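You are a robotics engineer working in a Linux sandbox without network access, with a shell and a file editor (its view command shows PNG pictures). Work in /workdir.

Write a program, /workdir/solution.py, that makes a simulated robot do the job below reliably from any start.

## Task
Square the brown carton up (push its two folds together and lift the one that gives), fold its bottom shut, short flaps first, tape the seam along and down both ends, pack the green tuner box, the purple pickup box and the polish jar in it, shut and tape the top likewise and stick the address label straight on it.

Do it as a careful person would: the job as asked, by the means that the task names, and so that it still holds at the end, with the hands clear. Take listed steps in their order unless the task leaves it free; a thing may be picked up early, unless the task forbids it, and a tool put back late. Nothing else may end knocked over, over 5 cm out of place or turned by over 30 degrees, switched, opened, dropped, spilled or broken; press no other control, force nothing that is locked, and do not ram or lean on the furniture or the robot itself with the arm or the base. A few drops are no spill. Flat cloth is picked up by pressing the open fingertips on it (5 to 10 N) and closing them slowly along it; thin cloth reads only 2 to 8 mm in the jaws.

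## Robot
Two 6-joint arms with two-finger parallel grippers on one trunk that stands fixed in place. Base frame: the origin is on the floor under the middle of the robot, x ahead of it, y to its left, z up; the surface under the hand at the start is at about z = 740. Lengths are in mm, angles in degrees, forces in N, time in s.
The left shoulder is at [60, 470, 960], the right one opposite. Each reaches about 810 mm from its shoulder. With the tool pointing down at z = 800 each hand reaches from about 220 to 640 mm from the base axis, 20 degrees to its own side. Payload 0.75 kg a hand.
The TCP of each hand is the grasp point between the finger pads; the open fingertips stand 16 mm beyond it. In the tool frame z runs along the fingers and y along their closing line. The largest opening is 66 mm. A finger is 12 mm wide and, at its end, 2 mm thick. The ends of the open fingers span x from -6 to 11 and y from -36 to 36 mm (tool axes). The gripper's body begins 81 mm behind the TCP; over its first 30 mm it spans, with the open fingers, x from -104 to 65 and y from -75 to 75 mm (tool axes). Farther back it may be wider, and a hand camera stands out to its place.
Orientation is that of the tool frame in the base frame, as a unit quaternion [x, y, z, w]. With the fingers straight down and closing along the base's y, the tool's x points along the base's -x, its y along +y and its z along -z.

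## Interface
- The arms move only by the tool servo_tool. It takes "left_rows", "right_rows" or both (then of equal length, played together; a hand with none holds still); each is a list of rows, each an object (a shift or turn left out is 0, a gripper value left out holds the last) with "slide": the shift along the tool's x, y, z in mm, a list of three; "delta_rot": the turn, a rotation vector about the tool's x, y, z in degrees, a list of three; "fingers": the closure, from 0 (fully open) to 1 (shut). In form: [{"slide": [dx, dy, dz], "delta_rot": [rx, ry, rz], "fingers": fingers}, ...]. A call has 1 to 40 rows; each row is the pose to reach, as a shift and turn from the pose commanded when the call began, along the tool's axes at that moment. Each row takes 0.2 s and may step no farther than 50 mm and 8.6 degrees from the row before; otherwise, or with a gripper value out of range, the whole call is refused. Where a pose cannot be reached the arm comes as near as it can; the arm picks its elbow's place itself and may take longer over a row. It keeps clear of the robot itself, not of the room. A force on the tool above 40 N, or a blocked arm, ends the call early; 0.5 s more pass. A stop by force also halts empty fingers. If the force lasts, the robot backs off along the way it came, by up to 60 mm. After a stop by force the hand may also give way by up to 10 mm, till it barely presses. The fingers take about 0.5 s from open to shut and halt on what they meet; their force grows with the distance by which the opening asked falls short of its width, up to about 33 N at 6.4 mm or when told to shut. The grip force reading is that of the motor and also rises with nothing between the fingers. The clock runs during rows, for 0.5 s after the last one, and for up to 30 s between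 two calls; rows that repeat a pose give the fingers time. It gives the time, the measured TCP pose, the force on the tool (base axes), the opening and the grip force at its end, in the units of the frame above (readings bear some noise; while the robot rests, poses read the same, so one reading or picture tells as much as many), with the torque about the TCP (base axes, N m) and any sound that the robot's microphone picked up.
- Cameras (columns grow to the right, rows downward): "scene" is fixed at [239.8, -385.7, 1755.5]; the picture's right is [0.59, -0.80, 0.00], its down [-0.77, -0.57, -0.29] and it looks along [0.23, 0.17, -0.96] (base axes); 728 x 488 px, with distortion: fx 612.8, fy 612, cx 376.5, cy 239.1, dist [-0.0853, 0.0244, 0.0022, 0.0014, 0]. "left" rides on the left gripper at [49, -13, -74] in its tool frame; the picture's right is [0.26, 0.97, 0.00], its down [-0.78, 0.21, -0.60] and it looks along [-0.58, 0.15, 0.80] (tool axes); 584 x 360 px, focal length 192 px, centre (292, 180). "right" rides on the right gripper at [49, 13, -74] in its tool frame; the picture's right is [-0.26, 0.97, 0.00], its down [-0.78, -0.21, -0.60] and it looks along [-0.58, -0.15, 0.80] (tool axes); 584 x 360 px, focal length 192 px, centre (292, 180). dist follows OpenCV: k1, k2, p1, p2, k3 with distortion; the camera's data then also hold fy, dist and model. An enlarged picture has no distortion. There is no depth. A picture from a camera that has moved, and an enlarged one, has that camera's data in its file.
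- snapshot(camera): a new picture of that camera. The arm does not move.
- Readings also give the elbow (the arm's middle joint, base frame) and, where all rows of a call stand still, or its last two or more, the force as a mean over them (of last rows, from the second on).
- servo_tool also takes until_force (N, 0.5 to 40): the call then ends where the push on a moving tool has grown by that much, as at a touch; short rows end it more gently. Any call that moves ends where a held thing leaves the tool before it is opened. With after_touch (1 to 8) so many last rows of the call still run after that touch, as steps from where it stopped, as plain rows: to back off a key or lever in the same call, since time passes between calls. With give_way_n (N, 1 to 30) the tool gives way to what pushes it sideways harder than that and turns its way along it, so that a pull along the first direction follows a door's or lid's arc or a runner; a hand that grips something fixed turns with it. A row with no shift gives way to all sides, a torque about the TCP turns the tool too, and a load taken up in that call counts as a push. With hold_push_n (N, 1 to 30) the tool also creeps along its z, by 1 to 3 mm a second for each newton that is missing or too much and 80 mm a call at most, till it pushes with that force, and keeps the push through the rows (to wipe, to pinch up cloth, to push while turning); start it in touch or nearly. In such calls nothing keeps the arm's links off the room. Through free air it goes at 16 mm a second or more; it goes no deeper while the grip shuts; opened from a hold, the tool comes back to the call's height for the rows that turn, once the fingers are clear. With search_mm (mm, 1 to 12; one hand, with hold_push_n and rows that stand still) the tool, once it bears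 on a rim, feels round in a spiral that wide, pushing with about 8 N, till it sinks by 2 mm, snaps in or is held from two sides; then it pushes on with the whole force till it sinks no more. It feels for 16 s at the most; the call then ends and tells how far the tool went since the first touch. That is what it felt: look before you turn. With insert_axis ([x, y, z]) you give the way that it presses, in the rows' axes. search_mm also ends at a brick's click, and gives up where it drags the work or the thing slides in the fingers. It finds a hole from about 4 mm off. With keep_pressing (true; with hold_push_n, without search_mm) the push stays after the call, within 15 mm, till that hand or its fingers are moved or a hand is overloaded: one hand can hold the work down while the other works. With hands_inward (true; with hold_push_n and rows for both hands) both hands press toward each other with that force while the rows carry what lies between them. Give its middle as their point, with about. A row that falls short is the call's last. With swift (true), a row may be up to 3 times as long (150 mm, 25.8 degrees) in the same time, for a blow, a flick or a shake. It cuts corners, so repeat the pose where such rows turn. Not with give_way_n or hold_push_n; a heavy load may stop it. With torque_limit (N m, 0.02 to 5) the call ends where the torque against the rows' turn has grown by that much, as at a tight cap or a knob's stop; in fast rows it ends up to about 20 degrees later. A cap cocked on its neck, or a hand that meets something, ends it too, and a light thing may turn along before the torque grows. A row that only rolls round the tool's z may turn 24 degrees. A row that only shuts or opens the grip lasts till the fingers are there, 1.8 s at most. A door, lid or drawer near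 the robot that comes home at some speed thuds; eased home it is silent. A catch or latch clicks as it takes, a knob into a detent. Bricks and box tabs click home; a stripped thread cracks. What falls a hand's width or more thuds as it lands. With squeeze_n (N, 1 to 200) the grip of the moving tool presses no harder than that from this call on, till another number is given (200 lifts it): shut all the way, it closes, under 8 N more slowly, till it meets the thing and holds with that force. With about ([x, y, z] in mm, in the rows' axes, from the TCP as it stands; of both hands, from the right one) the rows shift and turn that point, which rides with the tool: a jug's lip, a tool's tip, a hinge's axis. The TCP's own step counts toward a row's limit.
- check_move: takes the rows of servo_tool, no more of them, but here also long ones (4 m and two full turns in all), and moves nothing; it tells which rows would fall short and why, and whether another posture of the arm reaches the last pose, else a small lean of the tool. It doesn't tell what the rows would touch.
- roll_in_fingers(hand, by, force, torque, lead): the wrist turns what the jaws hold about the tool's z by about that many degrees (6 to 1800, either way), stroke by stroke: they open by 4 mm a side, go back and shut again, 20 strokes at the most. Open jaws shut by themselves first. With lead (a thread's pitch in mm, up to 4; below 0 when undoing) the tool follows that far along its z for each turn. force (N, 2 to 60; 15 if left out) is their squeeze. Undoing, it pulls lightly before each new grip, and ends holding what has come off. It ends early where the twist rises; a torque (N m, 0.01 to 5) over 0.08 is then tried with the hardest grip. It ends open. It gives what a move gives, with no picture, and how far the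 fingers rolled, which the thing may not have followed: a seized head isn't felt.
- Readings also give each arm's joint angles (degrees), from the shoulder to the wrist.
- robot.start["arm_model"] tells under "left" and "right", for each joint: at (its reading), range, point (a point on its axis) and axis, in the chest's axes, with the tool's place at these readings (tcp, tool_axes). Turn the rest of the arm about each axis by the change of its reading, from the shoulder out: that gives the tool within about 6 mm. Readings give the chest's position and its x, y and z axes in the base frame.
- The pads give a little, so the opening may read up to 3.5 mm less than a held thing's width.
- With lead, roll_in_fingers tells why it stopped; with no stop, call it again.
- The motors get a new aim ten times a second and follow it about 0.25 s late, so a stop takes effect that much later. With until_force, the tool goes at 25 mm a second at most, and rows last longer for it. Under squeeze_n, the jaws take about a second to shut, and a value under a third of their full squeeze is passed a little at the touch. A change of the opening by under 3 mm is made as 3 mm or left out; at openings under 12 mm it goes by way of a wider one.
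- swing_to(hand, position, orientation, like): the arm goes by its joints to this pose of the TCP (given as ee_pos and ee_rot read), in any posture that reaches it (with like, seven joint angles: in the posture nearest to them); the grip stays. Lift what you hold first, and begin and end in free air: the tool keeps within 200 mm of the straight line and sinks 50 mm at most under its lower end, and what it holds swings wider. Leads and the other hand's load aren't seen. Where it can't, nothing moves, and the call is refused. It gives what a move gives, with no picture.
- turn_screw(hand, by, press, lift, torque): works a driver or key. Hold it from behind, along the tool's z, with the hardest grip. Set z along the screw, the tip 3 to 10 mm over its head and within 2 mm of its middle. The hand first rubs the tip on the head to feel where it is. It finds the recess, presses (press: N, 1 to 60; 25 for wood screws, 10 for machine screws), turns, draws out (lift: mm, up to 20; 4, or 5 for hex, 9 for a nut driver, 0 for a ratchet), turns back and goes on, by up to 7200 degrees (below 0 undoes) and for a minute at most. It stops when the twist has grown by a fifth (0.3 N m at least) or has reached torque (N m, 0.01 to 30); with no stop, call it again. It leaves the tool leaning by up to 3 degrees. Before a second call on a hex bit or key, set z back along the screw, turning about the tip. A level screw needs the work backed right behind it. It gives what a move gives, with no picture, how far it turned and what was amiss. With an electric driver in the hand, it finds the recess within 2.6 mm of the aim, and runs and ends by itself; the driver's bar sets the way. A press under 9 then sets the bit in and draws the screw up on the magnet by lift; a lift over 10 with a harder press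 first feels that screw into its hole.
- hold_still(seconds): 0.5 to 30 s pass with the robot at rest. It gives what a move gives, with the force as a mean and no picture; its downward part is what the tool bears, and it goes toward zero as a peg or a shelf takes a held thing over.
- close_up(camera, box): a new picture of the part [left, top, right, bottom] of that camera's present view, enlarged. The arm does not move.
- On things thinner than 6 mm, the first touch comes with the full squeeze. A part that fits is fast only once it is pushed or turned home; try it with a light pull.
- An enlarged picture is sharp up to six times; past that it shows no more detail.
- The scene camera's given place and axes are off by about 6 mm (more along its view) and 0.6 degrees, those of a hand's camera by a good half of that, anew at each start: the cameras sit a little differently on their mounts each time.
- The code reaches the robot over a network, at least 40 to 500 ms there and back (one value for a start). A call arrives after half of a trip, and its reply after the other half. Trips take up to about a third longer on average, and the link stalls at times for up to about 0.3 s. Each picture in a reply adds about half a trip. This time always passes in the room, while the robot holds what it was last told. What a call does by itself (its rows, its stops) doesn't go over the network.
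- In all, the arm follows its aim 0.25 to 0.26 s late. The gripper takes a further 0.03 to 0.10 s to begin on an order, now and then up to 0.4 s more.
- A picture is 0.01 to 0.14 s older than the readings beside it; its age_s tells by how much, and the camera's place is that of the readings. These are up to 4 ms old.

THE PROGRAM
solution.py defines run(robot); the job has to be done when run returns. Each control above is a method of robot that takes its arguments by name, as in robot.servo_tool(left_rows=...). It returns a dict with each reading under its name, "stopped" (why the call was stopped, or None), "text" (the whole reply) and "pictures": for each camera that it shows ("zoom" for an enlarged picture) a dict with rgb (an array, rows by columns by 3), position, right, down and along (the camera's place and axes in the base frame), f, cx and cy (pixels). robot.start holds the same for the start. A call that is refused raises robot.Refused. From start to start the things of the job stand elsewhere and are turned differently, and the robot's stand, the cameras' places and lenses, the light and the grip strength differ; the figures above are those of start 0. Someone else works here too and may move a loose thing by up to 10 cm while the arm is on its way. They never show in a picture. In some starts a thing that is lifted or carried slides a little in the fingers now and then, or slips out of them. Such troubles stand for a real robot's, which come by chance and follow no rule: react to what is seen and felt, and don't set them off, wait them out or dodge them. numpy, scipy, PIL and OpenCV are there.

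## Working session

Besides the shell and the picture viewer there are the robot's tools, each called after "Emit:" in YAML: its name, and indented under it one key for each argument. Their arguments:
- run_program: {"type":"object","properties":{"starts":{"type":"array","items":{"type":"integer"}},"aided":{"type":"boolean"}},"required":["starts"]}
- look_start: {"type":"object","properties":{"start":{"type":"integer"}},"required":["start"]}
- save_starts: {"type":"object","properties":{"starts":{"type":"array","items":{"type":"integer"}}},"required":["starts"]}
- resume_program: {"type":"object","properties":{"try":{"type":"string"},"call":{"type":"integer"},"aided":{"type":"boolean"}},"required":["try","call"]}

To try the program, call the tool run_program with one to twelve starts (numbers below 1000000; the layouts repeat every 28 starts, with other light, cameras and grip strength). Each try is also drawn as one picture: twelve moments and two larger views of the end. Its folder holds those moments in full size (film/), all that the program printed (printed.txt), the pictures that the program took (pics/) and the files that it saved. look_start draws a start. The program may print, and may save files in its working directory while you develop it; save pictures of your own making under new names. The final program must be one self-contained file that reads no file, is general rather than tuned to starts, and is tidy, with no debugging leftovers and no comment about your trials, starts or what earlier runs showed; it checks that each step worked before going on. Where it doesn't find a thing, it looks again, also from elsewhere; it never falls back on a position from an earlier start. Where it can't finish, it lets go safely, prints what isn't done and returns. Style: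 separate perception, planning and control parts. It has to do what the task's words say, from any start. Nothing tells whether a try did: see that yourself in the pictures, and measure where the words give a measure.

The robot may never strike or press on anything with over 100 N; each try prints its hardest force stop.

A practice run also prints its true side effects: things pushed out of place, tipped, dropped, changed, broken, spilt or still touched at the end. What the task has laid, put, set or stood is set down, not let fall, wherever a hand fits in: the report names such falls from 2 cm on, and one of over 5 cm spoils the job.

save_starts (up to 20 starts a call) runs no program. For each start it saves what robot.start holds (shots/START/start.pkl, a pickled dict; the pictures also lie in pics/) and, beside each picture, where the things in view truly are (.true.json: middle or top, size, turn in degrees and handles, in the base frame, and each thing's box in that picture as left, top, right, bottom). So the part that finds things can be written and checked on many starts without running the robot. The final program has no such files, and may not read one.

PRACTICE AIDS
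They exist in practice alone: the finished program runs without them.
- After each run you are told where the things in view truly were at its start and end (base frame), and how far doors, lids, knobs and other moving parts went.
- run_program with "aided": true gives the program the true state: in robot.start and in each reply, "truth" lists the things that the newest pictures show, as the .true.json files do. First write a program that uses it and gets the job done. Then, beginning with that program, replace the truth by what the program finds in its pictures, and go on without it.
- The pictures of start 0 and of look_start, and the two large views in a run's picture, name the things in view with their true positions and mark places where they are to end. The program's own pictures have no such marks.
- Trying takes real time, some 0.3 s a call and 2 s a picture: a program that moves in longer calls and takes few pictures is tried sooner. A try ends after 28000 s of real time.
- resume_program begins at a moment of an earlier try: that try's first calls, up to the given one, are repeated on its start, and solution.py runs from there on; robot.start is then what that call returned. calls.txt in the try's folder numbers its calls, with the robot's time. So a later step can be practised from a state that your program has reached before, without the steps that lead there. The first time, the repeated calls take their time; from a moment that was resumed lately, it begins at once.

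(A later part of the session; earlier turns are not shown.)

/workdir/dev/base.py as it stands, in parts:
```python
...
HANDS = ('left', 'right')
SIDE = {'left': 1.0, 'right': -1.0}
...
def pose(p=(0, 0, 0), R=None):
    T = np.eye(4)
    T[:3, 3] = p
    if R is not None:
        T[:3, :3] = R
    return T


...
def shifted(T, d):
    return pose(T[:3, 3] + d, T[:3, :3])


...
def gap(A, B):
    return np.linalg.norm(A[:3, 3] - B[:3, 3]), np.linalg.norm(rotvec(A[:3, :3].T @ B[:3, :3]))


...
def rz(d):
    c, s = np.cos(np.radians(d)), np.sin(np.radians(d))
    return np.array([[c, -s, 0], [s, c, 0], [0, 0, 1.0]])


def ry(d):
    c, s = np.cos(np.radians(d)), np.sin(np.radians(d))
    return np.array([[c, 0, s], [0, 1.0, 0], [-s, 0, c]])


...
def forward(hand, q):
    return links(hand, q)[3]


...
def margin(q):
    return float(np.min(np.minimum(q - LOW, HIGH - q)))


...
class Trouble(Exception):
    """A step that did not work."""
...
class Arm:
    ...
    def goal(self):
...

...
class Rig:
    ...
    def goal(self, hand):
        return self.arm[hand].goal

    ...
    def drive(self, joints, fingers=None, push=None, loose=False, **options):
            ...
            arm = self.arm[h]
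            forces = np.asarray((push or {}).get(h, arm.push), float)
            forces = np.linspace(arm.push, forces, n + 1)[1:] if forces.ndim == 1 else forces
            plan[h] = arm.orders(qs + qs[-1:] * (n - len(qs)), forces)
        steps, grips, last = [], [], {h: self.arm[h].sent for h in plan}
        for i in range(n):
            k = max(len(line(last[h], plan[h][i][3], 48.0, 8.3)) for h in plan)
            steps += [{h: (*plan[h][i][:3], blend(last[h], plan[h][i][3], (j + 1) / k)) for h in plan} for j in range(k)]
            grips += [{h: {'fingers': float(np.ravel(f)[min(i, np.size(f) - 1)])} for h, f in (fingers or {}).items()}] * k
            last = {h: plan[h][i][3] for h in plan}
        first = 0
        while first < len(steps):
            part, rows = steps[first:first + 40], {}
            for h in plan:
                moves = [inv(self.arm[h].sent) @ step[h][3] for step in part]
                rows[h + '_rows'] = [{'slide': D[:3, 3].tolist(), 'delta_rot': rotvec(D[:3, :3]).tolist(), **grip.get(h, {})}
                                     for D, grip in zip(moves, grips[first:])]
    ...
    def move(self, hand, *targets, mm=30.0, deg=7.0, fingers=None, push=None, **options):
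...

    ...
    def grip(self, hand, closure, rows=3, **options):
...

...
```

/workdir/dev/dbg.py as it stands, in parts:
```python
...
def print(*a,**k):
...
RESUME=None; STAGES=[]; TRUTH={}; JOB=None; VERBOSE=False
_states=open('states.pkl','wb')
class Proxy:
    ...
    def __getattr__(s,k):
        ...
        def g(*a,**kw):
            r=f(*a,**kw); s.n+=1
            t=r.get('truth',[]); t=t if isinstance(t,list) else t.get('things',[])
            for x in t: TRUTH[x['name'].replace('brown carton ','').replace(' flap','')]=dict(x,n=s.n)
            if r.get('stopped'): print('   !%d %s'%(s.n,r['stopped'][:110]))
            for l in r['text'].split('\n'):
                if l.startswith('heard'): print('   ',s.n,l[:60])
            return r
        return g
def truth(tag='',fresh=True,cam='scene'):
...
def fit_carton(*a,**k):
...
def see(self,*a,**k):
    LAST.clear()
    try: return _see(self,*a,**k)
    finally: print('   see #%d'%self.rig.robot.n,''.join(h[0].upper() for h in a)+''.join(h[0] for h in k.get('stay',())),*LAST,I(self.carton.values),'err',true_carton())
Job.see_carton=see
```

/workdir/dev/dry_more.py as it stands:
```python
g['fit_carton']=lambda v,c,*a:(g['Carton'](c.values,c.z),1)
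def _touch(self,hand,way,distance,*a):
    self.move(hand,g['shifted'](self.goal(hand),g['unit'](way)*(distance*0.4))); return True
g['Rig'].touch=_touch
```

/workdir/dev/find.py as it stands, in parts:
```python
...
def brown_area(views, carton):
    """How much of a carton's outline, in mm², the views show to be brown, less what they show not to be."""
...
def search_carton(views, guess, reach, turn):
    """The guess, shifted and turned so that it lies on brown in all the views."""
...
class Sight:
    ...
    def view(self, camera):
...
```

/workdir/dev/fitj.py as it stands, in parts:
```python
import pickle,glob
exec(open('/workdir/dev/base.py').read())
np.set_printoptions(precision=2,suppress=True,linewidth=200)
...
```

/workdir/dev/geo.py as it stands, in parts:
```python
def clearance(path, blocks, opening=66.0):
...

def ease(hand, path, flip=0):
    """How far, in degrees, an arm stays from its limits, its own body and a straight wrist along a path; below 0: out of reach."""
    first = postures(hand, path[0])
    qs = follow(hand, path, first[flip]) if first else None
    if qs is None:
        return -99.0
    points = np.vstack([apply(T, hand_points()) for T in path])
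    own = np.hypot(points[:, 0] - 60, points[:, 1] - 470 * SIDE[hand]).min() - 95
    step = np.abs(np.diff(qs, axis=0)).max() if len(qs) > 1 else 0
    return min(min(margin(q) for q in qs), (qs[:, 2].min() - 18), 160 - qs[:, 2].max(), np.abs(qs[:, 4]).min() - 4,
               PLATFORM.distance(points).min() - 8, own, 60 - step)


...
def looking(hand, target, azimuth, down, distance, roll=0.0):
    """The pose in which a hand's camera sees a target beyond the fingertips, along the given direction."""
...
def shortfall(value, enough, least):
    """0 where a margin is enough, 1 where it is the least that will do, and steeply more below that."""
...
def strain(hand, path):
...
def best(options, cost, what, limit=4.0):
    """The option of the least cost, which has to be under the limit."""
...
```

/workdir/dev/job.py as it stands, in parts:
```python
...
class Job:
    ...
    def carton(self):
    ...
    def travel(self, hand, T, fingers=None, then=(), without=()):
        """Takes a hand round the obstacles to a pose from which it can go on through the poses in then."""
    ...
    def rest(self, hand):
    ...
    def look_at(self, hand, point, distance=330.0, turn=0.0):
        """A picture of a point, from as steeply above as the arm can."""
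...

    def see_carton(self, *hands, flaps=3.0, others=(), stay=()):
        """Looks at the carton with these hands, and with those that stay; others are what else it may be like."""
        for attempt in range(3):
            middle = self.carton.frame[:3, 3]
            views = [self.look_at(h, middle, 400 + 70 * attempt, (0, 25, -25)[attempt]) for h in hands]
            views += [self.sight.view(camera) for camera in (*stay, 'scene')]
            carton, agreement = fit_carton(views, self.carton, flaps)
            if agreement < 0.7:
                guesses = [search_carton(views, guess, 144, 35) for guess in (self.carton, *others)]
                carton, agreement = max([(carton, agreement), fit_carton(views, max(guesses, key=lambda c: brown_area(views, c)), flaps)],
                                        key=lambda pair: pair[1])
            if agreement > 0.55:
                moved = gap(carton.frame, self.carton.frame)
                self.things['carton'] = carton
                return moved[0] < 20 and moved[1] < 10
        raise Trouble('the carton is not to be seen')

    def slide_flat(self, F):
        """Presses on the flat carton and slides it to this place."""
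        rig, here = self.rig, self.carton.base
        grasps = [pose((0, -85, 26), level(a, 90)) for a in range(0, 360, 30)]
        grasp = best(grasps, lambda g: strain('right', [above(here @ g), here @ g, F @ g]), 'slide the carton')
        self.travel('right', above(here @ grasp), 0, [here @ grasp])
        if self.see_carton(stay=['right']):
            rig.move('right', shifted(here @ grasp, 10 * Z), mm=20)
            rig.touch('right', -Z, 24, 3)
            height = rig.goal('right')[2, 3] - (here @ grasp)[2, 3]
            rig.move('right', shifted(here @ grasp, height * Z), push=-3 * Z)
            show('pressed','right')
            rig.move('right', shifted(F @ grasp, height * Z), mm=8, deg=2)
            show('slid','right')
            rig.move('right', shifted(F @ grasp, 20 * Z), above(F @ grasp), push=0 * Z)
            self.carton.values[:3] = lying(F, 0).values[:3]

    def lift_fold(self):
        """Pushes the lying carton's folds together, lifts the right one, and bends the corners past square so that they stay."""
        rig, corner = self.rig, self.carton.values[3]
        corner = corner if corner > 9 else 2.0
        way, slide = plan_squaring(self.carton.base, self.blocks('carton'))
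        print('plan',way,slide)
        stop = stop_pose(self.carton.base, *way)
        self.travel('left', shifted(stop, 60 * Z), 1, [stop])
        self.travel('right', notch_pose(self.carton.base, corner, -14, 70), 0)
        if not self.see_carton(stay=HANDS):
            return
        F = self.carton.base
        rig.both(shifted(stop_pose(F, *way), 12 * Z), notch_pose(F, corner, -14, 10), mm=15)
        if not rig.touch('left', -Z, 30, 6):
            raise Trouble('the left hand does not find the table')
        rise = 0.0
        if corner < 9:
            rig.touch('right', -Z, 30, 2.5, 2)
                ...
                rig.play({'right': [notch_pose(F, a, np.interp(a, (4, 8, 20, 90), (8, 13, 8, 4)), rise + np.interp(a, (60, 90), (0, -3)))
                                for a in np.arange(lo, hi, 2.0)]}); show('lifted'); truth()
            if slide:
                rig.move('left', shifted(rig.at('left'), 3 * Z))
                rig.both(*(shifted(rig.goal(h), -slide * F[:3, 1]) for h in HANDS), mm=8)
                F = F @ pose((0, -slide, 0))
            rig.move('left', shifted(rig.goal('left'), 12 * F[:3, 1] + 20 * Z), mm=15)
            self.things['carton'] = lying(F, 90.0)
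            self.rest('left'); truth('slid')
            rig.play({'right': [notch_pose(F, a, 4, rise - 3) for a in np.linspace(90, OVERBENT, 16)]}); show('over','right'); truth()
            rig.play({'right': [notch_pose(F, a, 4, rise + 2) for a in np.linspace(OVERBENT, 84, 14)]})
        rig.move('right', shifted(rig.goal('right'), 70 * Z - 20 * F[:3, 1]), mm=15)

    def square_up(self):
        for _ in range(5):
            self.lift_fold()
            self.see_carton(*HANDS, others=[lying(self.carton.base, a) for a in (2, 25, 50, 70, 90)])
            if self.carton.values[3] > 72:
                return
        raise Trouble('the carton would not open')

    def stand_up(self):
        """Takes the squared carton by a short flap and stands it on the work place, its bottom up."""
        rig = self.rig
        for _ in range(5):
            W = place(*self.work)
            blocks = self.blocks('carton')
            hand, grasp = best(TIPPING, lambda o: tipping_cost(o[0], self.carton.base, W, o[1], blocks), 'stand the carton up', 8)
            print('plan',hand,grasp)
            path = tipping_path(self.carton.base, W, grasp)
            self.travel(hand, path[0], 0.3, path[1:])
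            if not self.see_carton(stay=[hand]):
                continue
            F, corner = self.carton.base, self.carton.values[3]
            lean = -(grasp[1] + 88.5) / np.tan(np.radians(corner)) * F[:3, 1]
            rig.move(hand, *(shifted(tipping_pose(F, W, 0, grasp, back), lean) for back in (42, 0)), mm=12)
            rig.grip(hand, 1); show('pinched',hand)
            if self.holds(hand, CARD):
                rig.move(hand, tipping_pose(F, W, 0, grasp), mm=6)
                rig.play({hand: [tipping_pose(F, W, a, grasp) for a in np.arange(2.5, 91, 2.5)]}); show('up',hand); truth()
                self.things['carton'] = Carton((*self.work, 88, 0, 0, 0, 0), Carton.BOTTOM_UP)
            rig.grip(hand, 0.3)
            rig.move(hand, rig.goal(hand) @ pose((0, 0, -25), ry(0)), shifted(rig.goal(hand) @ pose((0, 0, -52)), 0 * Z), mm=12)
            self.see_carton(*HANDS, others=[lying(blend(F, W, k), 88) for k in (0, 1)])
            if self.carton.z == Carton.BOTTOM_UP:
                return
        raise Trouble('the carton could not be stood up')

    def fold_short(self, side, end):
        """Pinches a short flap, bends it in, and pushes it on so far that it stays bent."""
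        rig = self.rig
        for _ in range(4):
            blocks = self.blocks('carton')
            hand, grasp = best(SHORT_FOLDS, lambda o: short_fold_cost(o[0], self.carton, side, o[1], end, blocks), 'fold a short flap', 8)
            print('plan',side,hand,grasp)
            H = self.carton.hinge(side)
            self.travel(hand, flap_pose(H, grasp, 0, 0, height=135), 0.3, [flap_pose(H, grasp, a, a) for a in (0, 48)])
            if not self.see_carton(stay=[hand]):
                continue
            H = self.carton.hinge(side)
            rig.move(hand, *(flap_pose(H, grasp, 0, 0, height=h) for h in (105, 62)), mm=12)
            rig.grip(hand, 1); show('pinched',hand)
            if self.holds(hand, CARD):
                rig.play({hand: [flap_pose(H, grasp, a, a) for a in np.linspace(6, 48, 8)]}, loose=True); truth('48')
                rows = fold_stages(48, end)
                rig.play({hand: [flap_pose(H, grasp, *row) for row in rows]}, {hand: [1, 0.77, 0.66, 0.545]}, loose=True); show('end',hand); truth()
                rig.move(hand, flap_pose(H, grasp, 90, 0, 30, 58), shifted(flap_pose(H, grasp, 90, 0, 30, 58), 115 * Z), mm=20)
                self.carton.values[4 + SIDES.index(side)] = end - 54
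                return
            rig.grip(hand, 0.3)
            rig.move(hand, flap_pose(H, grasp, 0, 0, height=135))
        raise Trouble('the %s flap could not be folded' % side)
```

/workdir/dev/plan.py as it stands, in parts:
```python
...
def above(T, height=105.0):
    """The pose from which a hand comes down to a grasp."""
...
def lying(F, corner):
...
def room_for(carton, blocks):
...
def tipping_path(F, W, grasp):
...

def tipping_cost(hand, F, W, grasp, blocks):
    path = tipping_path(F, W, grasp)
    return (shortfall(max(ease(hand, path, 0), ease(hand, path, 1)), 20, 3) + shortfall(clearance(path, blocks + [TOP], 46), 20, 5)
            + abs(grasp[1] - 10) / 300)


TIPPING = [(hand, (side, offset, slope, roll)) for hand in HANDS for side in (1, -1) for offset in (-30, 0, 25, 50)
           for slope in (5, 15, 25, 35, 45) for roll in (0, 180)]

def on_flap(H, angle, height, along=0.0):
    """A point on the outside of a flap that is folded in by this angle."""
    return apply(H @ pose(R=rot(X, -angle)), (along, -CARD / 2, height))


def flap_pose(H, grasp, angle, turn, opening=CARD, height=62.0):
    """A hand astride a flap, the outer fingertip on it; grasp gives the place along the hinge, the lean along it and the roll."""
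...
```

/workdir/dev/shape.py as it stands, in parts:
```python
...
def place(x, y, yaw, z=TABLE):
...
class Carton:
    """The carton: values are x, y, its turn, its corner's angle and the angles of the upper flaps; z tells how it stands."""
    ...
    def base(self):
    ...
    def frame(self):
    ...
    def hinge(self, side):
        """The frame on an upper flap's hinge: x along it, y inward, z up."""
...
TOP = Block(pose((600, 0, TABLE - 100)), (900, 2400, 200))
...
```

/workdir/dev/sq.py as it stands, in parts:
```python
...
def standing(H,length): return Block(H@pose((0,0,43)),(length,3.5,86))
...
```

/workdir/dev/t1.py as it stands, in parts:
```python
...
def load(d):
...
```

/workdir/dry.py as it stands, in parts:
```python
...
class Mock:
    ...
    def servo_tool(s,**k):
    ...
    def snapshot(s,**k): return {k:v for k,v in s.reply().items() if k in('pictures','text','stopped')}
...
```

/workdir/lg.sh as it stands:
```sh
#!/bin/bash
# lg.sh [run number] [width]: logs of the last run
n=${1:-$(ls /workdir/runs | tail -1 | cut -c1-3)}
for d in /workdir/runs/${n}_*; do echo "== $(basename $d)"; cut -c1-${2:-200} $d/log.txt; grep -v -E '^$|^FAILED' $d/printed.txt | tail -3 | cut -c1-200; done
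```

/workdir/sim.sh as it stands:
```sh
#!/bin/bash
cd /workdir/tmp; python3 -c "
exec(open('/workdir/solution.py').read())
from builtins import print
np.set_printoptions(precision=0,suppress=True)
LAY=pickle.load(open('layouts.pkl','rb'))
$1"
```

View /workdir/tmp/m.jpg

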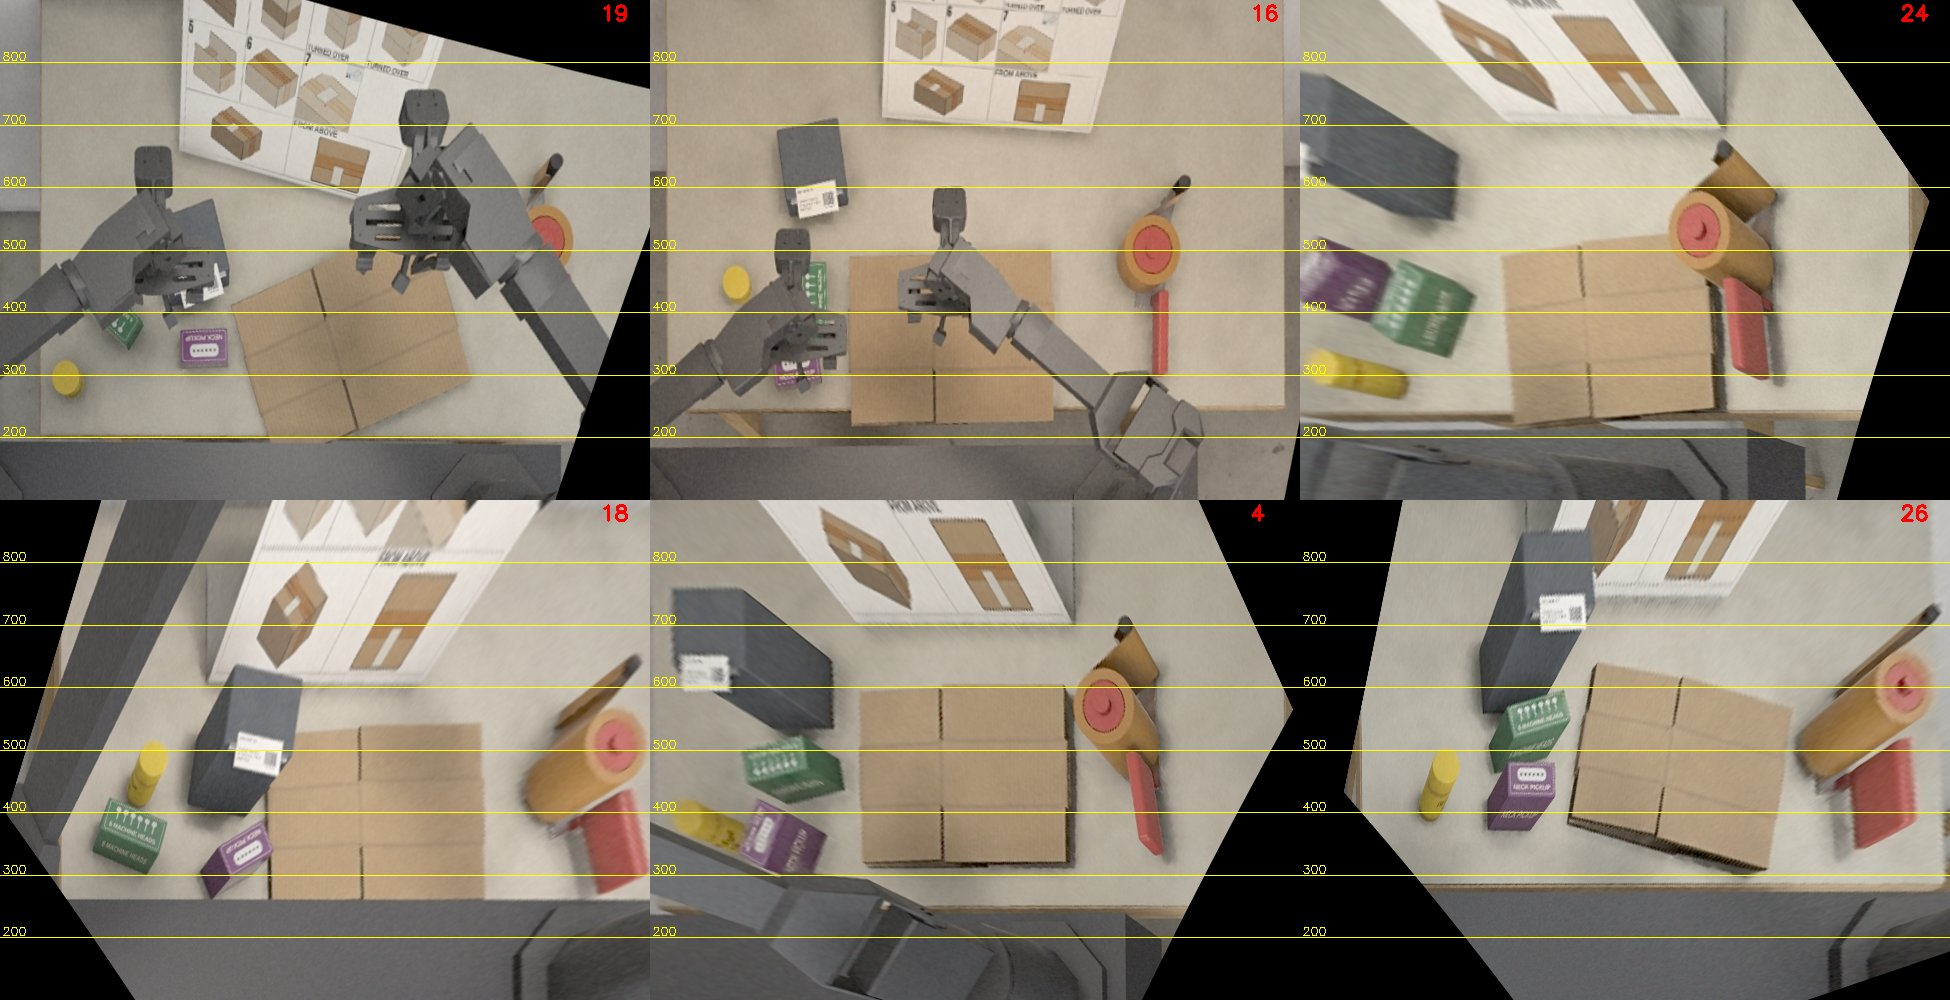

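```bash
cd /workdir; python3 - <<'E'
s=open('dev/job.py').read()
s=s.replace('''            W = place(*self.work)
            blocks = self.blocks('carton')
            hand, grasp = best(TIPPING, lambda o: tipping_cost(o[0], self.carton.base, W, o[1], blocks), 'stand the carton up', 8)
            print('plan',hand,grasp)
''','''            hand, (spot, grasp) = 'right', plan_tipping(self.carton.base, self.blocks('carton'))
            W = place(*spot)
            print('plan',spot,grasp)
''')
s=s.replace("Carton((*self.work, 88, 0, 0, 0, 0), Carton.BOTTOM_UP)","Carton((*spot, 88, 0, 0, 0, 0), Carton.BOTTOM_UP)")
s=s.replace('''            rig.grip(hand, 0.3)
            rig.move(hand, rig.goal(hand) @ pose((0, 0, -25), ry(0)), shifted(rig.goal(hand) @ pose((0, 0, -52)), 0 * Z), mm=12)
''','''            rig.grip(hand, 0.3)
            rig.move(hand, *(path[:1] if self.carton.z == Carton.LYING else path[-2:]), mm=12)
''')
open('dev/job.py','w').write(s)
s=open('dev/plan.py').read()
a=s.index('def tipping_cost'); b=s.index('def on_flap')
s=s[:a]+'''def standing(spot, z=Carton.BOTTOM_UP):
    return Carton((*spot, 90, 0, 0, 0, 0), z)


def plan_tipping(F, blocks):
    """Where the right hand stands the carton up, and by which grasp."""
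    def cost(option):
        spot, grasp = option
        path = tipping_path(F, place(*spot), grasp)
        return (shortfall(max(ease('right', path, 0), ease('right', path, 1)), 20, 3) + shortfall(clearance(path, blocks + [TOP], 46), 20, 5)
                + shortfall(room[spot], 40, 20) + abs(spot[1] + 150) / 500 + abs(spot[2] - 45) / 200)

    room = {spot: room_for(standing(spot), blocks) for spot in ((390, -170, 40), (390, -230, 40), (390, -230, 20), (360, -200, 30), (420, -270, 30))}
    grasps = [(side, offset, slope, 0) for side in (1, -1) for offset in (-20, 15, 50) for slope in (5, 12, 20, 28)]
    return best([(spot, grasp) for spot in room for grasp in grasps], cost, 'stand the carton up', 8)


'''+s[b:]
open('dev/plan.py','w').write(s)
E
cat > dev/x.py <<'E'
def x_drag(j):
    j.slide_flat(j.carton.base@pose((40,-50,0),rz(8)) if j.carton.values[0]<420 else j.carton.base@pose((-20,0,0),rz(8))); j.see_carton(*HANDS)
def x_short(j):
    j.fold_short('left',104); j.rest('left'); j.rest('right'); j.fold_short('right',104); j.see_carton(*HANDS)
E
./mk.py survey,clear_table,x_drag,square_up,stand_up,x_short x && ./dry.py 16 4 10 24
```

```text
dry ok 16 t=279 cpu 4 plan (-90, 42, 0) 0 plan (360, -200, 30) (-1, 50, 28, 0) plan left right (-10, 0, 180) plan right right (0, 0, 0)
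FAILED stand_up Trouble('the right hand cannot reach')
4 ["FAILED stand_up #85 Trouble('the right hand cannot reach') play:265 < stand_up:1432 < run:1547\n"] plan (-90, 42, 0) 90 plan (390, -230, 40) (1, 50, 28, 0)
FAILED stand_up Trouble('the right hand cannot reach')
10 ["FAILED stand_up #83 Trouble('the right hand cannot reach') play:265 < stand_up:1432 < run:1547\n"] plan (-105, 54, 0) 0 plan (390, -230, 40) (1, 50, 28, 0)
FAILED stand_up Trouble('the right hand cannot reach')
24 ["FAILED stand_up #82 Trouble('the right hand cannot reach') play:265 < stand_up:1432 < run:1547\n"] plan (-90, 48, 0) 0 plan (390, -230, 40) (1, 50, 28, 0)
```

```bash
cd /workdir; python3 - <<'E'
s=open('dev/geo.py').read()
s=s.replace('''    if qs is None:
        return -99.0
''','''    if qs is None or min(margin(q) for q in qs) < 0.5:
        return -99.0
''')
open('dev/geo.py','w').write(s)
E
./mk.py survey; ./sim.sh "
for F in (place(425,-195,8),place(460,-170,0),place(400,-115,8)):
  for spot in ((390,-230,20),(360,-230,40),(340,-230,20)):
   o=[]
   for g in [(side, offset, slope, 0) for side in (1, -1) for offset in (-20, 15, 50) for slope in (5, 12, 20, 28,36)]:
    P=tipping_path(F,place(*spot),g); f=int(ease('right',P,1)>ease('right',P,0)); o.append((min(ease('right',P,f),clearance(P,[TOP],46)),g,f))
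   e,g,f=max(o); P=tipping_path(F,place(*spot),g); qs=follow('right',P,postures('right',P[0])[f])
   print(I(F[:2,3]),spot,int(e),g,f,'plat',int(clearance(P,[PLATFORM])),'top',int(clearance(P,[TOP])),'min',I(qs.min(0)),'max',I(qs.max(0)),'|q5|',int(abs(qs[:,4]).min()))
"
```

```text
425,-195 (390, -230, 20) -1 (1, 50, 20, 0) 0 plat 6 top 99 min 45,-5,25,-92,52,27 max 89,51,121,10,122,146 |q5| 51
425,-195 (360, -230, 40) 6 (1, 50, 28, 0) 0 plat 18 top 111 min 52,-15,47,-85,47,14 max 87,40,121,6,120,138 |q5| 47
425,-195 (340, -230, 20) 6 (1, 50, 28, 0) 0 plat 18 top 111 min 47,-5,41,-85,52,31 max 87,44,121,14,120,138 |q5| 51
460,-170 (390, -230, 20) 16 (1, 50, 12, 0) 0 plat 24 top 87 min 46,-7,44,-92,55,27 max 84,40,112,5,107,140 |q5| 54
460,-170 (360, -230, 40) 16 (1, 50, 12, 0) 0 plat 24 top 87 min 53,-22,67,-92,48,13 max 84,40,126,3,98,140 |q5| 47
460,-170 (340, -230, 20) 16 (1, 50, 12, 0) 0 plat 24 top 87 min 50,-9,61,-92,58,30 max 84,40,114,6,99,140 |q5| 57
400,-115 (390, -230, 20) 5 (-1, 50, 28, 0) 0 plat 18 top 111 min 18,-27,49,-106,35,-2 max 82,39,155,0,120,157 |q5| 34
400,-115 (360, -230, 40) 6 (1, 50, 28, 0) 0 plat 18 top 111 min 52,-14,47,-76,53,14 max 91,40,116,6,120,129 |q5| 52
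400,-115 (340, -230, 20) 6 (1, 50, 28, 0) 0 plat 18 top 111 min 47,-4,41,-76,58,31 max 91,44,105,14,120,129 |q5| 57
```

```bash
cd /workdir; sed -i 's/((390, -170, 40), (390, -230, 40), (390, -230, 20), (360, -200, 30), (420, -270, 30))/((390, -170, 40), (390, -230, 40), (390, -230, 20), (360, -230, 40), (350, -230, 20))/' dev/plan.py; cat > dev/x.py <<'E'
def x_drag(j):
    x,y,t=j.carton.values[:3]
    j.slide_flat(place(455,-150,5) if y>-190 else place(440,-240,0)); j.see_carton(*HANDS)
def x_short(j):
    j.fold_short('left',104); j.rest('left'); j.rest('right'); j.fold_short('right',104); j.see_carton(*HANDS)
E
./mk.py survey,clear_table,x_drag,square_up,stand_up,x_short x && ./dry.py 16 4 24
```

```text
dry ok 16 t=279 cpu 4 plan (-90, 42, 0) 0 plan (360, -230, 40) (1, 50, 28, 0) plan left right (-10, 0, 180) plan right right (0, 0, 0)
FAILED stand_up Trouble('the right arm finds no way round')
4 ["FAILED stand_up #82 Trouble('the right arm finds no way round') way_round:980 < travel:1227 < stand_up:1423 < run:1547\n"] plan (-90, 54, 180) 50 plan (390, -170, 40) (1, 50, 5, 0)
dry ok 24 t=280 cpu 4 plan (-90, 42, 0) 0 plan (360, -230, 40) (1, 50, 28, 0) plan left right (-10, 0, 180) plan right right (0, 0, 0)
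```

```bash
cd /workdir; python3 - <<'E'
s=open('dev/job.py').read()
a=s.index('    def see_carton'); b=s.index('    def slide_flat')
s=s[:a]+'''    def watch(self, *hands):
        """Takes hands out of the way, to where they see the carton from their own side."""
        middle, blocks = self.carton.frame[:3, 3], self.blocks()
        for hand in hands:
            options = [(looking(hand, middle, -SIDE[hand] * azimuth, down, distance), abs(azimuth - 80) / 50 + abs(down - 42) / 30 + abs(distance - 500) / 200)
                       for azimuth in (65, 80, 95) for down in (32, 42, 52) for distance in (440, 500, 560)]
            T, _ = best(options, lambda o: o[1] + strain(hand, o[:1]) + shortfall(clearance(o[:1], blocks), 60, 30), 'watch the carton')
            self.travel(hand, T)

    def see_carton(self, flaps=3.0, others=()):
        """Finds the carton anew, and tells whether it is where it was thought to be; others are what else it may be like."""
        before = self.carton
        for attempt in range(3):
            if attempt == 1:
                self.watch(*HANDS)
            views = [self.look_at(h, before.frame[:3, 3], 450) if attempt == 2 else self.sight.view(h) for h in HANDS] + [self.sight.view('scene')]
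            carton, agreement = fit_carton(views, before, flaps)
            if agreement < 0.7:
                guess = max((search_carton(views, c, 144, 35) for c in (before, *others)), key=lambda c: brown_area(views, c))
                carton, agreement = max([(carton, agreement), fit_carton(views, guess, flaps)], key=lambda pair: pair[1])
            if agreement > 0.55:
                self.things['carton'] = carton
                shift, turn = gap(carton.frame, before.frame)
                return attempt == 0 and shift < 20 and turn < 10
        raise Trouble('the carton is not to be seen')

'''+s[b:]
s=s.replace("self.see_carton(stay=['right'])","self.see_carton()").replace("self.see_carton(stay=HANDS)","self.see_carton()").replace("self.see_carton(stay=[hand])","self.see_carton()")
s=s.replace('''            self.see_carton(*HANDS, others=[lying(self.carton.base''','''            self.watch('right', 'left')
            self.see_carton(others=[lying(self.carton.base''')
s=s.replace('''            self.see_carton(*HANDS, others=[lying(blend''','''            self.watch(hand)
            self.see_carton(others=[lying(blend''')
s=s.replace("self.rest('left'); truth","self.watch('left'); truth")
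s=s.replace('''            self.travel(hand, path[0], 0.3, path[1:])
''','''            self.travel(hand, shifted(path[0], 90 * Z), 0.3, path)
''')
s=s.replace('''        self.travel('right', above(here @ grasp), 0, [here @ grasp])
''','''        self.watch('left')
        self.travel('right', above(here @ grasp), 0, [here @ grasp])
''')
s=s.replace('''            H = self.carton.hinge(side)
            self.travel(hand, flap_pose(H, grasp, 0, 0, height=135)''','''            H = self.carton.hinge(side)
            self.watch(HANDS[hand == 'left'])
            self.travel(hand, flap_pose(H, grasp, 0, 0, height=135)''')
open('dev/job.py','w').write(s)
s=open('dev/dbg.py').read()
s=s.replace("""''.join(h[0].upper() for h in a)+''.join(h[0] for h in k.get('stay',())),""","")
open('dev/dbg.py','w').write(s)
s=open('dev/base.py').read()
s=s.replace('''            grips += [{h: {''','''            grips += [{h: {''')
open('dev/base.py','w').write(s)
E
cat > dev/x.py <<'E'
def x_drag(j):
    x,y,t=j.carton.values[:3]
    j.slide_flat(place(455,-150,5) if y>-190 else place(440,-240,0)); j.watch('right'); j.see_carton()
def x_short(j):
    j.fold_short('left',104); j.fold_short('right',104); j.watch(*HANDS); j.see_carton()
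E
./mk.py survey,clear_table,x_drag,square_up,stand_up,x_short x && ./dry.py 16 4 24
```

```text
dry ok 16 t=276 cpu 4 plan (-90, 42, 0) 0 plan (360, -230, 40) (1, 50, 28, 0) plan left right (-10, 0, 180) plan right right (0, 0, 0)
dry ok 4 t=296 cpu 4 plan (-90, 54, 180) 50 plan (390, -170, 40) (1, 50, 5, 0) plan left right (-10, 0, 180) plan right right (0, 0, 0)
dry ok 24 t=276 cpu 4 plan (-90, 42, 0) 0 plan (360, -230, 40) (1, 50, 28, 0) plan left right (-10, 0, 180) plan right right (0, 0, 0)
```

Emit:
run_program:
  starts: [32,44]
  aided: true

```text
start 32: the program ran to its end; ended at 278 s after 179 calls; force stops 2, the hardest at 40 N; side effects: pc pickup is still touched; pc tuners is still touched; pc polish is still touched; picture: runs/053_start32/film.png
truly, at the start (base frame, mm): brown carton middle [445.0, -115.0, 742.0], turned -90.0 degrees; green tuner box middle [444.0, 108.0, 757.0], turned 102.0 degrees; brown carton inside top [400.0, -115.0, 828.0], turned -90.0 degrees; purple pickup box middle [332.0, 126.0, 759.0], turned 155.0 degrees; polish jar middle [353.0, 249.0, 761.0], turned -56.0 degrees; address label middle [516.0, 125.0, 815.0], turned -90.0 degrees; brown carton front bottom flap middle [351.0, -115.0, 742.0], turned to 0.0 degrees (shut 90.0, open 0.0); brown carton left bottom flap middle [355.0, -80.0, 749.0], turned to 0.0 degrees (shut 90.0, open 0.0); brown carton left wall middle [445.0, -80.0, 749.0], turned to 2.0 degrees (shut 90.0, open 0.0); brown carton back bottom flap middle [351.0, -285.0, 752.0], turned to 0.0 degrees (shut 90.0, open 0.0); brown carton back wall middle [445.0, -285.0, 752.0], turned to 178.0 degrees (shut 90.0, open 0.0); brown carton front top flap middle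 [539.0, -115.0, 742.0], turned to 0.0 degrees (shut 90.0, open 0.0); brown carton left top flap middle [535.0, -80.0, 749.0], turned to 0.0 degrees (shut 90.0, open 0.0); brown carton back top flap middle [539.0, -285.0, 752.0], turned to 0.0 degrees (shut 90.0, open 0.0); label feeder middle [576.0, 125.0, 777.0], turned -90.0 degrees; leaflet middle [784.0, -200.0, 873.0], turned -90.0 degrees
truly, at the end (base frame, mm): green tuner box middle [76.0, -2.0, 850.0], turned 87.0 degrees; brown carton inside top [419.0, 11.0, 829.0], turned -99.0 degrees; purple pickup box middle [-102.0, -2.0, 852.0], turned 91.0 degrees; polish jar middle [-8.0, 0.0, 854.0], turned -147.0 degrees; address label middle [531.0, 177.0, 815.0], turned -98.0 degrees; red tape gun middle [465.0, -550.0, 769.0], turned 6.0 degrees; brown carton left bottom flap middle [379.0, 52.0, 748.0], turned to 0.2 degrees (shut 90.0, open 0.0); label feeder middle [590.0, 168.0, 777.0], turned -98.0 degrees; brown carton left wall middle [468.0, 39.0, 749.0], turned to 2.0 degrees (shut 90.0, open 0.0); brown carton front bottom flap middle [370.0, 18.0, 742.0], turned to 0.1 degrees (shut 90.0, open 0.0); brown carton left top flap middle [557.0, 25.0, 748.0], turned to 0.5 degrees (shut 90.0, open 0.0)
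truly, parts that move: brown carton front bottom flap turns from 90 (shut) to 0 (open) degrees: 0 at the start, 0 to 0.1 on the way, 0.1 at the end; brown carton left bottom flap turns from 90 (shut) to 0 (open) degrees: 0 at the start, 0 to 0.2 on the way, 0.2 at the end; brown carton left wall turns from 90 (shut) to 0 (open) degrees: 2 at the start, 2 to 2 on the way, 2 at the end; brown carton back bottom flap turns from 90 (shut) to 0 (open) degrees: 0 at the start, -1.5 to 0.3 on the way, 0.3 at the end; brown carton back wall turns from 90 (shut) to 0 (open) degrees: 178 at the start, 178 to 178 on the way, 178 at the end; brown carton front top flap turns from 90 (shut) to 0 (open) degrees: 0 at the start, -0.9 to 0.1 on the way, -0.1 at the end; brown carton left top flap turns from 90 (shut) to 0 (open) degrees: 0 at the start, 0 to 1.2 on the way, 0.5 at the end; brown carton back top flap turns from 90 (shut) to 0 (open) degrees: 0 at the start, 0 to 0.5 on the way, 0.5 at the end
FAILED square_up Trouble('no way to square the carton')

start 44: the program ran to its end; ended at 131 s after 72 calls; force stops 0; side effects: pc tuners is still touched; green tuner box was let fall 3 cm into its place; picture: runs/053_start44/film.png
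truly, at the start (base frame, mm): brown carton middle [358.0, -65.0, 742.0], turned -89.0 degrees; green tuner box middle [417.0, 122.0, 757.0], turned 1.0 degrees; brown carton inside top [313.0, -65.0, 828.0], turned -89.0 degrees; purple pickup box middle [308.0, 157.0, 759.0], turned -82.0 degrees; polish jar middle [442.0, 275.0, 761.0], turned -12.0 degrees; address label middle [557.0, 112.0, 815.0], turned -81.0 degrees; brown carton left wall middle [357.0, -30.0, 749.0], turned to 2.0 degrees (shut 90.0, open 0.0); brown carton left bottom flap middle [267.0, -31.0, 749.0], turned to 0.0 degrees (shut 90.0, open 0.0); brown carton front bottom flap middle [264.0, -66.0, 742.0], turned to 0.0 degrees (shut 90.0, open 0.0); brown carton back wall middle [359.0, -235.0, 752.0], turned to 178.0 degrees (shut 90.0, open 0.0); brown carton left top flap middle [447.0, -29.0, 749.0], turned to 0.0 degrees (shut 90.0, open 0.0); brown carton front top flap middle [451.0, -64.0, 742.0], turned to 0.0 degrees (shut 90.0, open 0.0); brown carton back bottom flap middle [266.0, -236.0, 752.0], turned to 0.0 degrees (shut 90.0, open 0.0); brown carton back top flap middle [453.0, -234.0, 752.0], turned to 0.0 degrees (shut 90.0, open 0.0); label feeder middle [616.0, 122.0, 777.0], turned -81.0 degrees
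truly, at the end (base frame, mm): green tuner box middle [-98.0, 3.0, 850.0], turned -90.0 degrees; brown carton inside top [313.0, -65.0, 828.0], turned -89.0 degrees; purple pickup box middle [308.0, 157.0, 759.0], turned -82.0 degrees; polish jar middle [442.0, 275.0, 761.0], turned -12.0 degrees; address label middle [557.0, 112.0, 815.0], turned -81.0 degrees; brown carton left bottom flap middle [267.0, -31.0, 749.0], turned to 0.0 degrees (shut 90.0, open 0.0); brown carton left wall middle [357.0, -30.0, 749.0], turned to 2.0 degrees (shut 90.0, open 0.0); brown carton left top flap middle [447.0, -29.0, 749.0], turned to 0.0 degrees (shut 90.0, open 0.0); brown carton front bottom flap middle [264.0, -66.0, 742.0], turned to 0.0 degrees (shut 90.0, open 0.0); brown carton front top flap middle [451.0, -64.0, 742.0], turned to 0.0 degrees (shut 90.0, open 0.0); label feeder middle [616.0, 122.0, 777.0], turned -81.0 degrees; red tape gun middle [446.0, -545.0, 769.0], turned -1.0 degrees; brown carton back wall middle [359.0, -235.0, 752.0], turned to 178.0 degrees (shut 90.0, open 0.0); brown carton back bottom flap middle [266.0, -236.0, 752.0], turned to 0.0 degrees (shut 90.0, open 0.0)
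truly, parts that move: brown carton left wall turns from 90 (shut) to 0 (open) degrees: 2 at the start, 2 to 2 on the way, 2 at the end; brown carton left bottom flap turns from 90 (shut) to 0 (open) degrees: 0 at the start, 0 to 0 on the way, 0 at the end; brown carton front bottom flap turns from 90 (shut) to 0 (open) degrees: 0 at the start, 0 to 0 on the way, 0 at the end; brown carton back wall turns from 90 (shut) to 0 (open) degrees: 178 at the start, 178 to 178 on the way, 178 at the end; brown carton left top flap turns from 90 (shut) to 0 (open) degrees: 0 at the start, 0 to 0 on the way, 0 at the end; brown carton front top flap turns from 90 (shut) to 0 (open) degrees: 0 at the start, 0 to 0 on the way, 0 at the end; brown carton back bottom flap turns from 90 (shut) to 0 (open) degrees: 0 at the start, 0 to 0 on the way, 0 at the end; brown carton back top flap turns from 90 (shut) to 0 (open) degrees: 0 at the start, 0 to 0 on the way, 0 at the end
FAILED clear_table Trouble('the purple pickup box could not be taken up')
```

```bash
cd /workdir; ./lg.sh 053 170
```

```text
== 053_start32
  err tape  -2,-9,0 label 12,-8,2 green 13,-7,-1 purpl 10,-6,-1 polis 11,-5,0 carton 5,-9,-1,0 | [ 2.3  0.3 -0.5 -2.8 -4.2  2.4] [-0.9 -0.1  0.1 -0.7 -0.1 -3.2]
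     ~ survey done #30 t=66 cpu 2: C 445,-115,742 y-90.0 t0; wall 2
     ~ clear_table done #64 t=131 cpu 2: C 445,-115,742 y-90.0 t0; wall 2
   see #69 1.00 449,-122,-1,3,0,1,0,1 err 4,-7,-1,1
[pressed] #75 t=146 | R 448,-208,754 lag 0,-1,-6 F 5,4,18 w 66
[slid] #76 t=148 | R 461,-229,754 lag 1,-6,-6 F 2,6,6 w 66
   see #81 0.99 456,-145,4,2,-1,1,0,1 err 4,-9,-1,0
     ~ x_drag done #82 t=154 cpu 0: C 452,-136,742 y-85.0 t0; wall 2
plan (-90, 54, 180) 50
   see #87 0.81 456,-145,4,4,-1,2,0,1 err 4,-9,-1,2
[down] #97 t=175 | L 412,-20,752 lag 0,3,-11 F -8,7,13 w 0 | R 449,-416,768 lag 0,-4,-6 F -2,2,11 w 65
   see #124 0.99 457,-141,4,2,-1,2,0,1 err 4,-8,-1,0
plan (-90, 54, 180) 50
   see #129 0.81 456,-142,3,4,-1,2,0,1 err 3,-9,-2,2
[down] #144 t=228 | L 415,-17,752 lag -1,3,-11 F -7,8,13 w 0 | R 447,-415,756 lag 0,-2,-4 F -4,2,10 w 65
[met] #157 t=238 | L 415,-17,752 lag -1,4,-11 F -7,7,13 w 0 | R 446,-385,755 lag -1,3,1 F 10,-3,-5 w 66
rise -5.3 shift 18.6
     ~  C 454,-118,742 y-86.0 t0; wall 2
[lifted] #159 t=241 | L 416,-18,753 lag -2,4,-12 F -5,7,12 w 0 | R 445,-375,805 lag 0,8,3 F -2,-6,-8 w 66
     ~  C 454,-111,756 y-86.0 t7; wall 2
   !161 stopped in row 34 (right hand): the force on the tool passed its limit at 40 N (the readings are from after th
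[lifted] #161 t=248 | L 421,-15,757 lag -7,1,-16 F -3,1,2 w 0 | R 460,-278,924 lag 0,0,0 F 2,0,0 w 66
     ~  C 464,-91,808 y-82.0 t34; wall 2; Blrfb 0,1,0,-1
     ~ slid C 469,-101,797 y-83.0 t28; wall 2; Blrfb 0,1,0,-1
   !169 stopped in row 14 (right hand): the force on the tool passed its limit at 40 N (the readings are from after th
[over] #169 t=265 | R 450,-193,910 lag 0,0,0 F 13,8,-3 w 66
     ~  C 468,-9,805 y-94.0 t32; wall 2; Tlrfb 1,-,0,0
   see #178 0.19 0.99 470,-4,-10,2,0,1,0,1 err 7,-8,-1,0
FAILED square_up #178 Trouble('no way to square the carton') best:1006 < plan_squaring:1088 < lift_fold:1383 < square_up:1419 < run:1560
     ~ end C 463,4,742 y-99.0 t0; wall 2
[end] #179 t=276 | L 426,115,1141 lag -3,-14,-17 F -1,1,-1 w 0 | R 422,-448,1124 lag 1,0,0 F 1,-2,6 w 66
== 053_start44
  err tape  7,4,1 label 0,5,1 green 0,4,1 purpl 0,3,2 polis 1,6,0 carton ? | [-1.4 -0.1  0.3  2.3  0.3 -2.4] [ 1.2  0.1 -0.1 -1.7 -1.6 -0.1]
     ~ survey done #30 t=69 cpu 3: wall 2
FAILED clear_table #71 Trouble('the purple pickup box could not be taken up') pick:1305 < clear_table:1324 < run:1560
     ~ end wall 2
[end] #72 t=131 | L 311,162,915 lag -2,-4,-60 F 0,0,-7 w 66 | R 317,-553,1103 lag -3,0,0 F -1,1,0 w 66
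```

```bash
cd /workdir; cat > dev/t7.py <<'E'
import sys,pickle,glob
for f in 'base shape'.split(): exec(open('/workdir/dev/%s.py'%f).read())
np.set_printoptions(precision=0,suppress=True,linewidth=200)
def loadall(f):
    o=[]
    with open(f,'rb') as h:
        try:
            while True: o.append(pickle.load(h))
        except EOFError: return o
M=loadall(glob.glob('/workdir/runs/%s*'%sys.argv[1])[0]+'/moves.pkl'); a,b=map(int,sys.argv[3].split(':'))
for x in M:
    if x['h'][0] in sys.argv[2] and a<=x['n']<=b:
        h=x['h']; print(x['n'],h[0],forward(h,x['want'])[:3,3],'lag',forward(h,x['want'])[:3,3]-forward(h,x['q'])[:3,3],'q',x['want'],'dq',x['want']-x['q'],'F',x['F'],'w %.0f'%x['w'])
E
python3 dev/t7.py 053_start44 l 0:52; sed -n '36,48p' runs/053_start44/calls.txt | cut -c1-200
```

```text
1 l [ 329.  229. 1117.] lag [-0. -1. -4.] q [44. -9. 91. -4. 83. 14.] dq [-0.  1.  0.  0.  0. -0.] F [ 9. -9.  8.] w 66
8 l [ 360.   83. 1151.] lag [1. 0. 2.] q [ 46.   8.  69.  16.  74. -29.] dq [-0.  0. -1.  0.  0. -0.] F [-9. 10. -7.] w 0
12 l [ 265.   24. 1060.] lag [ 0. -0.  2.] q [67.  1. 97. -6. 42. 67.] dq [-0. -0. -0.  0.  0.  0.] F [  7. -13.   4.] w 0
16 l [ 475.  106. 1095.] lag [ 1. -0. -2.] q [  29.   25.   58.   37.   78. -110.] dq [-0.  0. -0.  0.  0. -0.] F [-17.   9.  -8.] w 0
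21 l [ 316.   80. 1033.] lag [1. 1. 2.] q [ 50.  -5. 117.  43.  23. 154.] dq [-0. -0. -0. -0.  0. -0.] F [10. -9.  1.] w 0
25 l [ 330.   46. 1091.] lag [0. 0. 1.] q [ 55.   9.  77.   7.  65. 112.] dq [ 0. -0.  0. -0. -0.  0.] F [-8. 11. -7.] w 66
31 l [417. 126. 871.] lag [-2.  1. -4.] q [44. 33. 77. -0. 69. 46.] dq [ 0.  0.  0.  0. -0. -0.] F [ 0. -2.  4.] w 66
33 l [417. 125. 811.] lag [-2. -1. -3.] q [44. 39. 80.  0. 61. 45.] dq [ 0.  0.  0.  0. -1.  0.] F [ 2. -3.  5.] w 66
34 l [417. 125. 766.] lag [-2. -1. -3.] q [44. 43. 81. -0. 55. 45.] dq [ 0.  0.  0.  0. -0.  0.] F [ 3. -3.  4.] w 66
35 l [417. 125. 766.] lag [-1. -1. -2.] q [44. 43. 81. -0. 55. 45.] dq [ 0.  0. -0.  0. -0.  0.] F [ 2. -3.  7.] w 50
36 l [417. 125. 851.] lag [ 0. -3.  6.] q [44. 35. 79. -0. 66. 45.] dq [ 0. -1. -0.  0.  0.  0.] F [-1.  1. -9.] w 50
37 l [-95.  -0. 919.] lag [-2.  1.  5.] q [108.  30.  73.  -0.  77.  18.] dq [ 0. -1.  0. -0.  0. -0.] F [ -5. -12.  -6.] w 50
38 l [-95.   0. 871.] lag [ -2.   1. -43.] q [108.  33.  78.  -0.  69.  18.] dq [ 0.  2.  4. -0. -7. -0.] F [ -6. -18.  -2.] w 50
39 l [-95.   0. 857.] lag [ -2.   1. -54.] q [108.  34.  79.   0.  67.  18.] dq [ 0.  4.  5. -0. -8. -0.] F [ -6. -18.  -1.] w 50
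40 l [-95.   0. 857.] lag [ -2.   1. -55.] q [108.  34.  79.   0.  67.  18.] dq [ 0.  4.  5. -0. -8. -0.] F [ -4. -11.  -3.] w 66
41 l [-95.  -0. 919.] lag [ -2.   3. -71.] q [108.  30.  73.   0.  77.  18.] dq [  0.   3.   9.  -0. -10.  -0.] F [-1.  1. -6.] w 66
42 l [308. 160. 871.] lag [ -1.  -4. -58.] q [ 51.  17. 106.  -0.  58. 151.] dq [ 2.  6.  4. -2. -8.  1.] F [  9. -12.   0.] w 66
44 l [309. 159. 811.] lag [ -0.  -4. -62.] q [ 51.  24. 108.  -0.  48. 151.] dq [ 2.  8.  1. -3. -8.  2.] F [ 0. -1.  5.] w 66
45 l [309. 159. 766.] lag [ -1.  -2. -63.] q [ 51.  30. 109.   0.  41. 151.] dq [ 1.  9.  0. -3. -8.  2.] F [ 3. -2.  6.] w 66
46 l [309. 159. 871.] lag [ -2.  -4. -58.] q [ 51.  17. 105.  -0.  58. 151.] dq [ 2.  6.  4. -2. -9.  2.] F [ 0. -1. -8.] w 66
47 l [309. 159. 871.] lag [ -2.  -4. -59.] q [ 51.  17. 105.  -0.  58. 151.] dq [ 2.  6.  4. -2. -9.  1.] F [-0.  0. -7.] w 66
49 l [309. 159. 811.] lag [ -1.  -4. -62.] q [ 51.  24. 108.   0.  48. 151.] dq [ 1.  8.  2. -2. -8.  1.] F [ 2. -2.  6.] w 66
50 l [309. 159. 766.] lag [  0.  -2. -62.] q [ 51.  30. 109.  -0.  41. 151.] dq [ 1.  9. -0. -3. -8.  2.] F [ 2. -2.  5.] w 66
51 l [309. 159. 871.] lag [ -0.  -3. -57.] q [ 51.  17. 105.   0.  58. 151.] dq [ 1.  6.  4. -2. -9.  1.] F [-0. -0. -8.] w 66
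52 l [309. 159. 871.] lag [ -0.  -3. -58.] q [ 51.  17. 105.  -0.  58. 151.] dq [ 1.  6.  4. -2. -9.  1.] F [-0. -0. -8.] w 66
36 81.5 s servo_tool
37 87.1 s servo_tool
38 88.0 s servo_tool
39 89.1 s servo_tool
40 90.3 s servo_tool
41 91.6 s servo_tool
42 97.8 s servo_tool
43 97.9 s snapshot
44 99.4 s servo_tool
45 100.8 s servo_tool
46 102.2 s servo_tool
47 103.4 s servo_tool
48 103.6 s snapshot
```

```bash
cd /workdir; python3 - <<'E'
s=open('dev/dbg.py').read()
s=s.replace("""                if l.startswith('heard'): print('   ',s.n,l[:60])""","""                if l.startswith('heard'): print('   ',s.n,l[:60])
                elif k in('servo_tool','swing_to') and l.strip() and not l.startswith(('left','right','t:','chest','stop')): _notes.write('%d %s\\n'%(s.n,l)); _notes.flush()""")
s=s.replace("_states=open","_notes=open('notes.txt','w')\n_states=open")
open('dev/dbg.py','w').write(s)
E
cat > dev/x2.py <<'E'
def x_probe(j):
    r=j.rig.robot._r
    print(r.start['left_ee_pos'],r.start['left_joint angles'])
    rows=[{'slide':[0,0,16*i]} for i in (1,2,3)]
    print(r.check_move(left_rows=rows)['text'][:900])
    print(r.servo_tool(left_rows=rows)['text'][:1200])
    r.snapshot(camera='scene'); r.snapshot(camera='left')
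E
./mk.py x_probe x2
```

```text
(no output)
```

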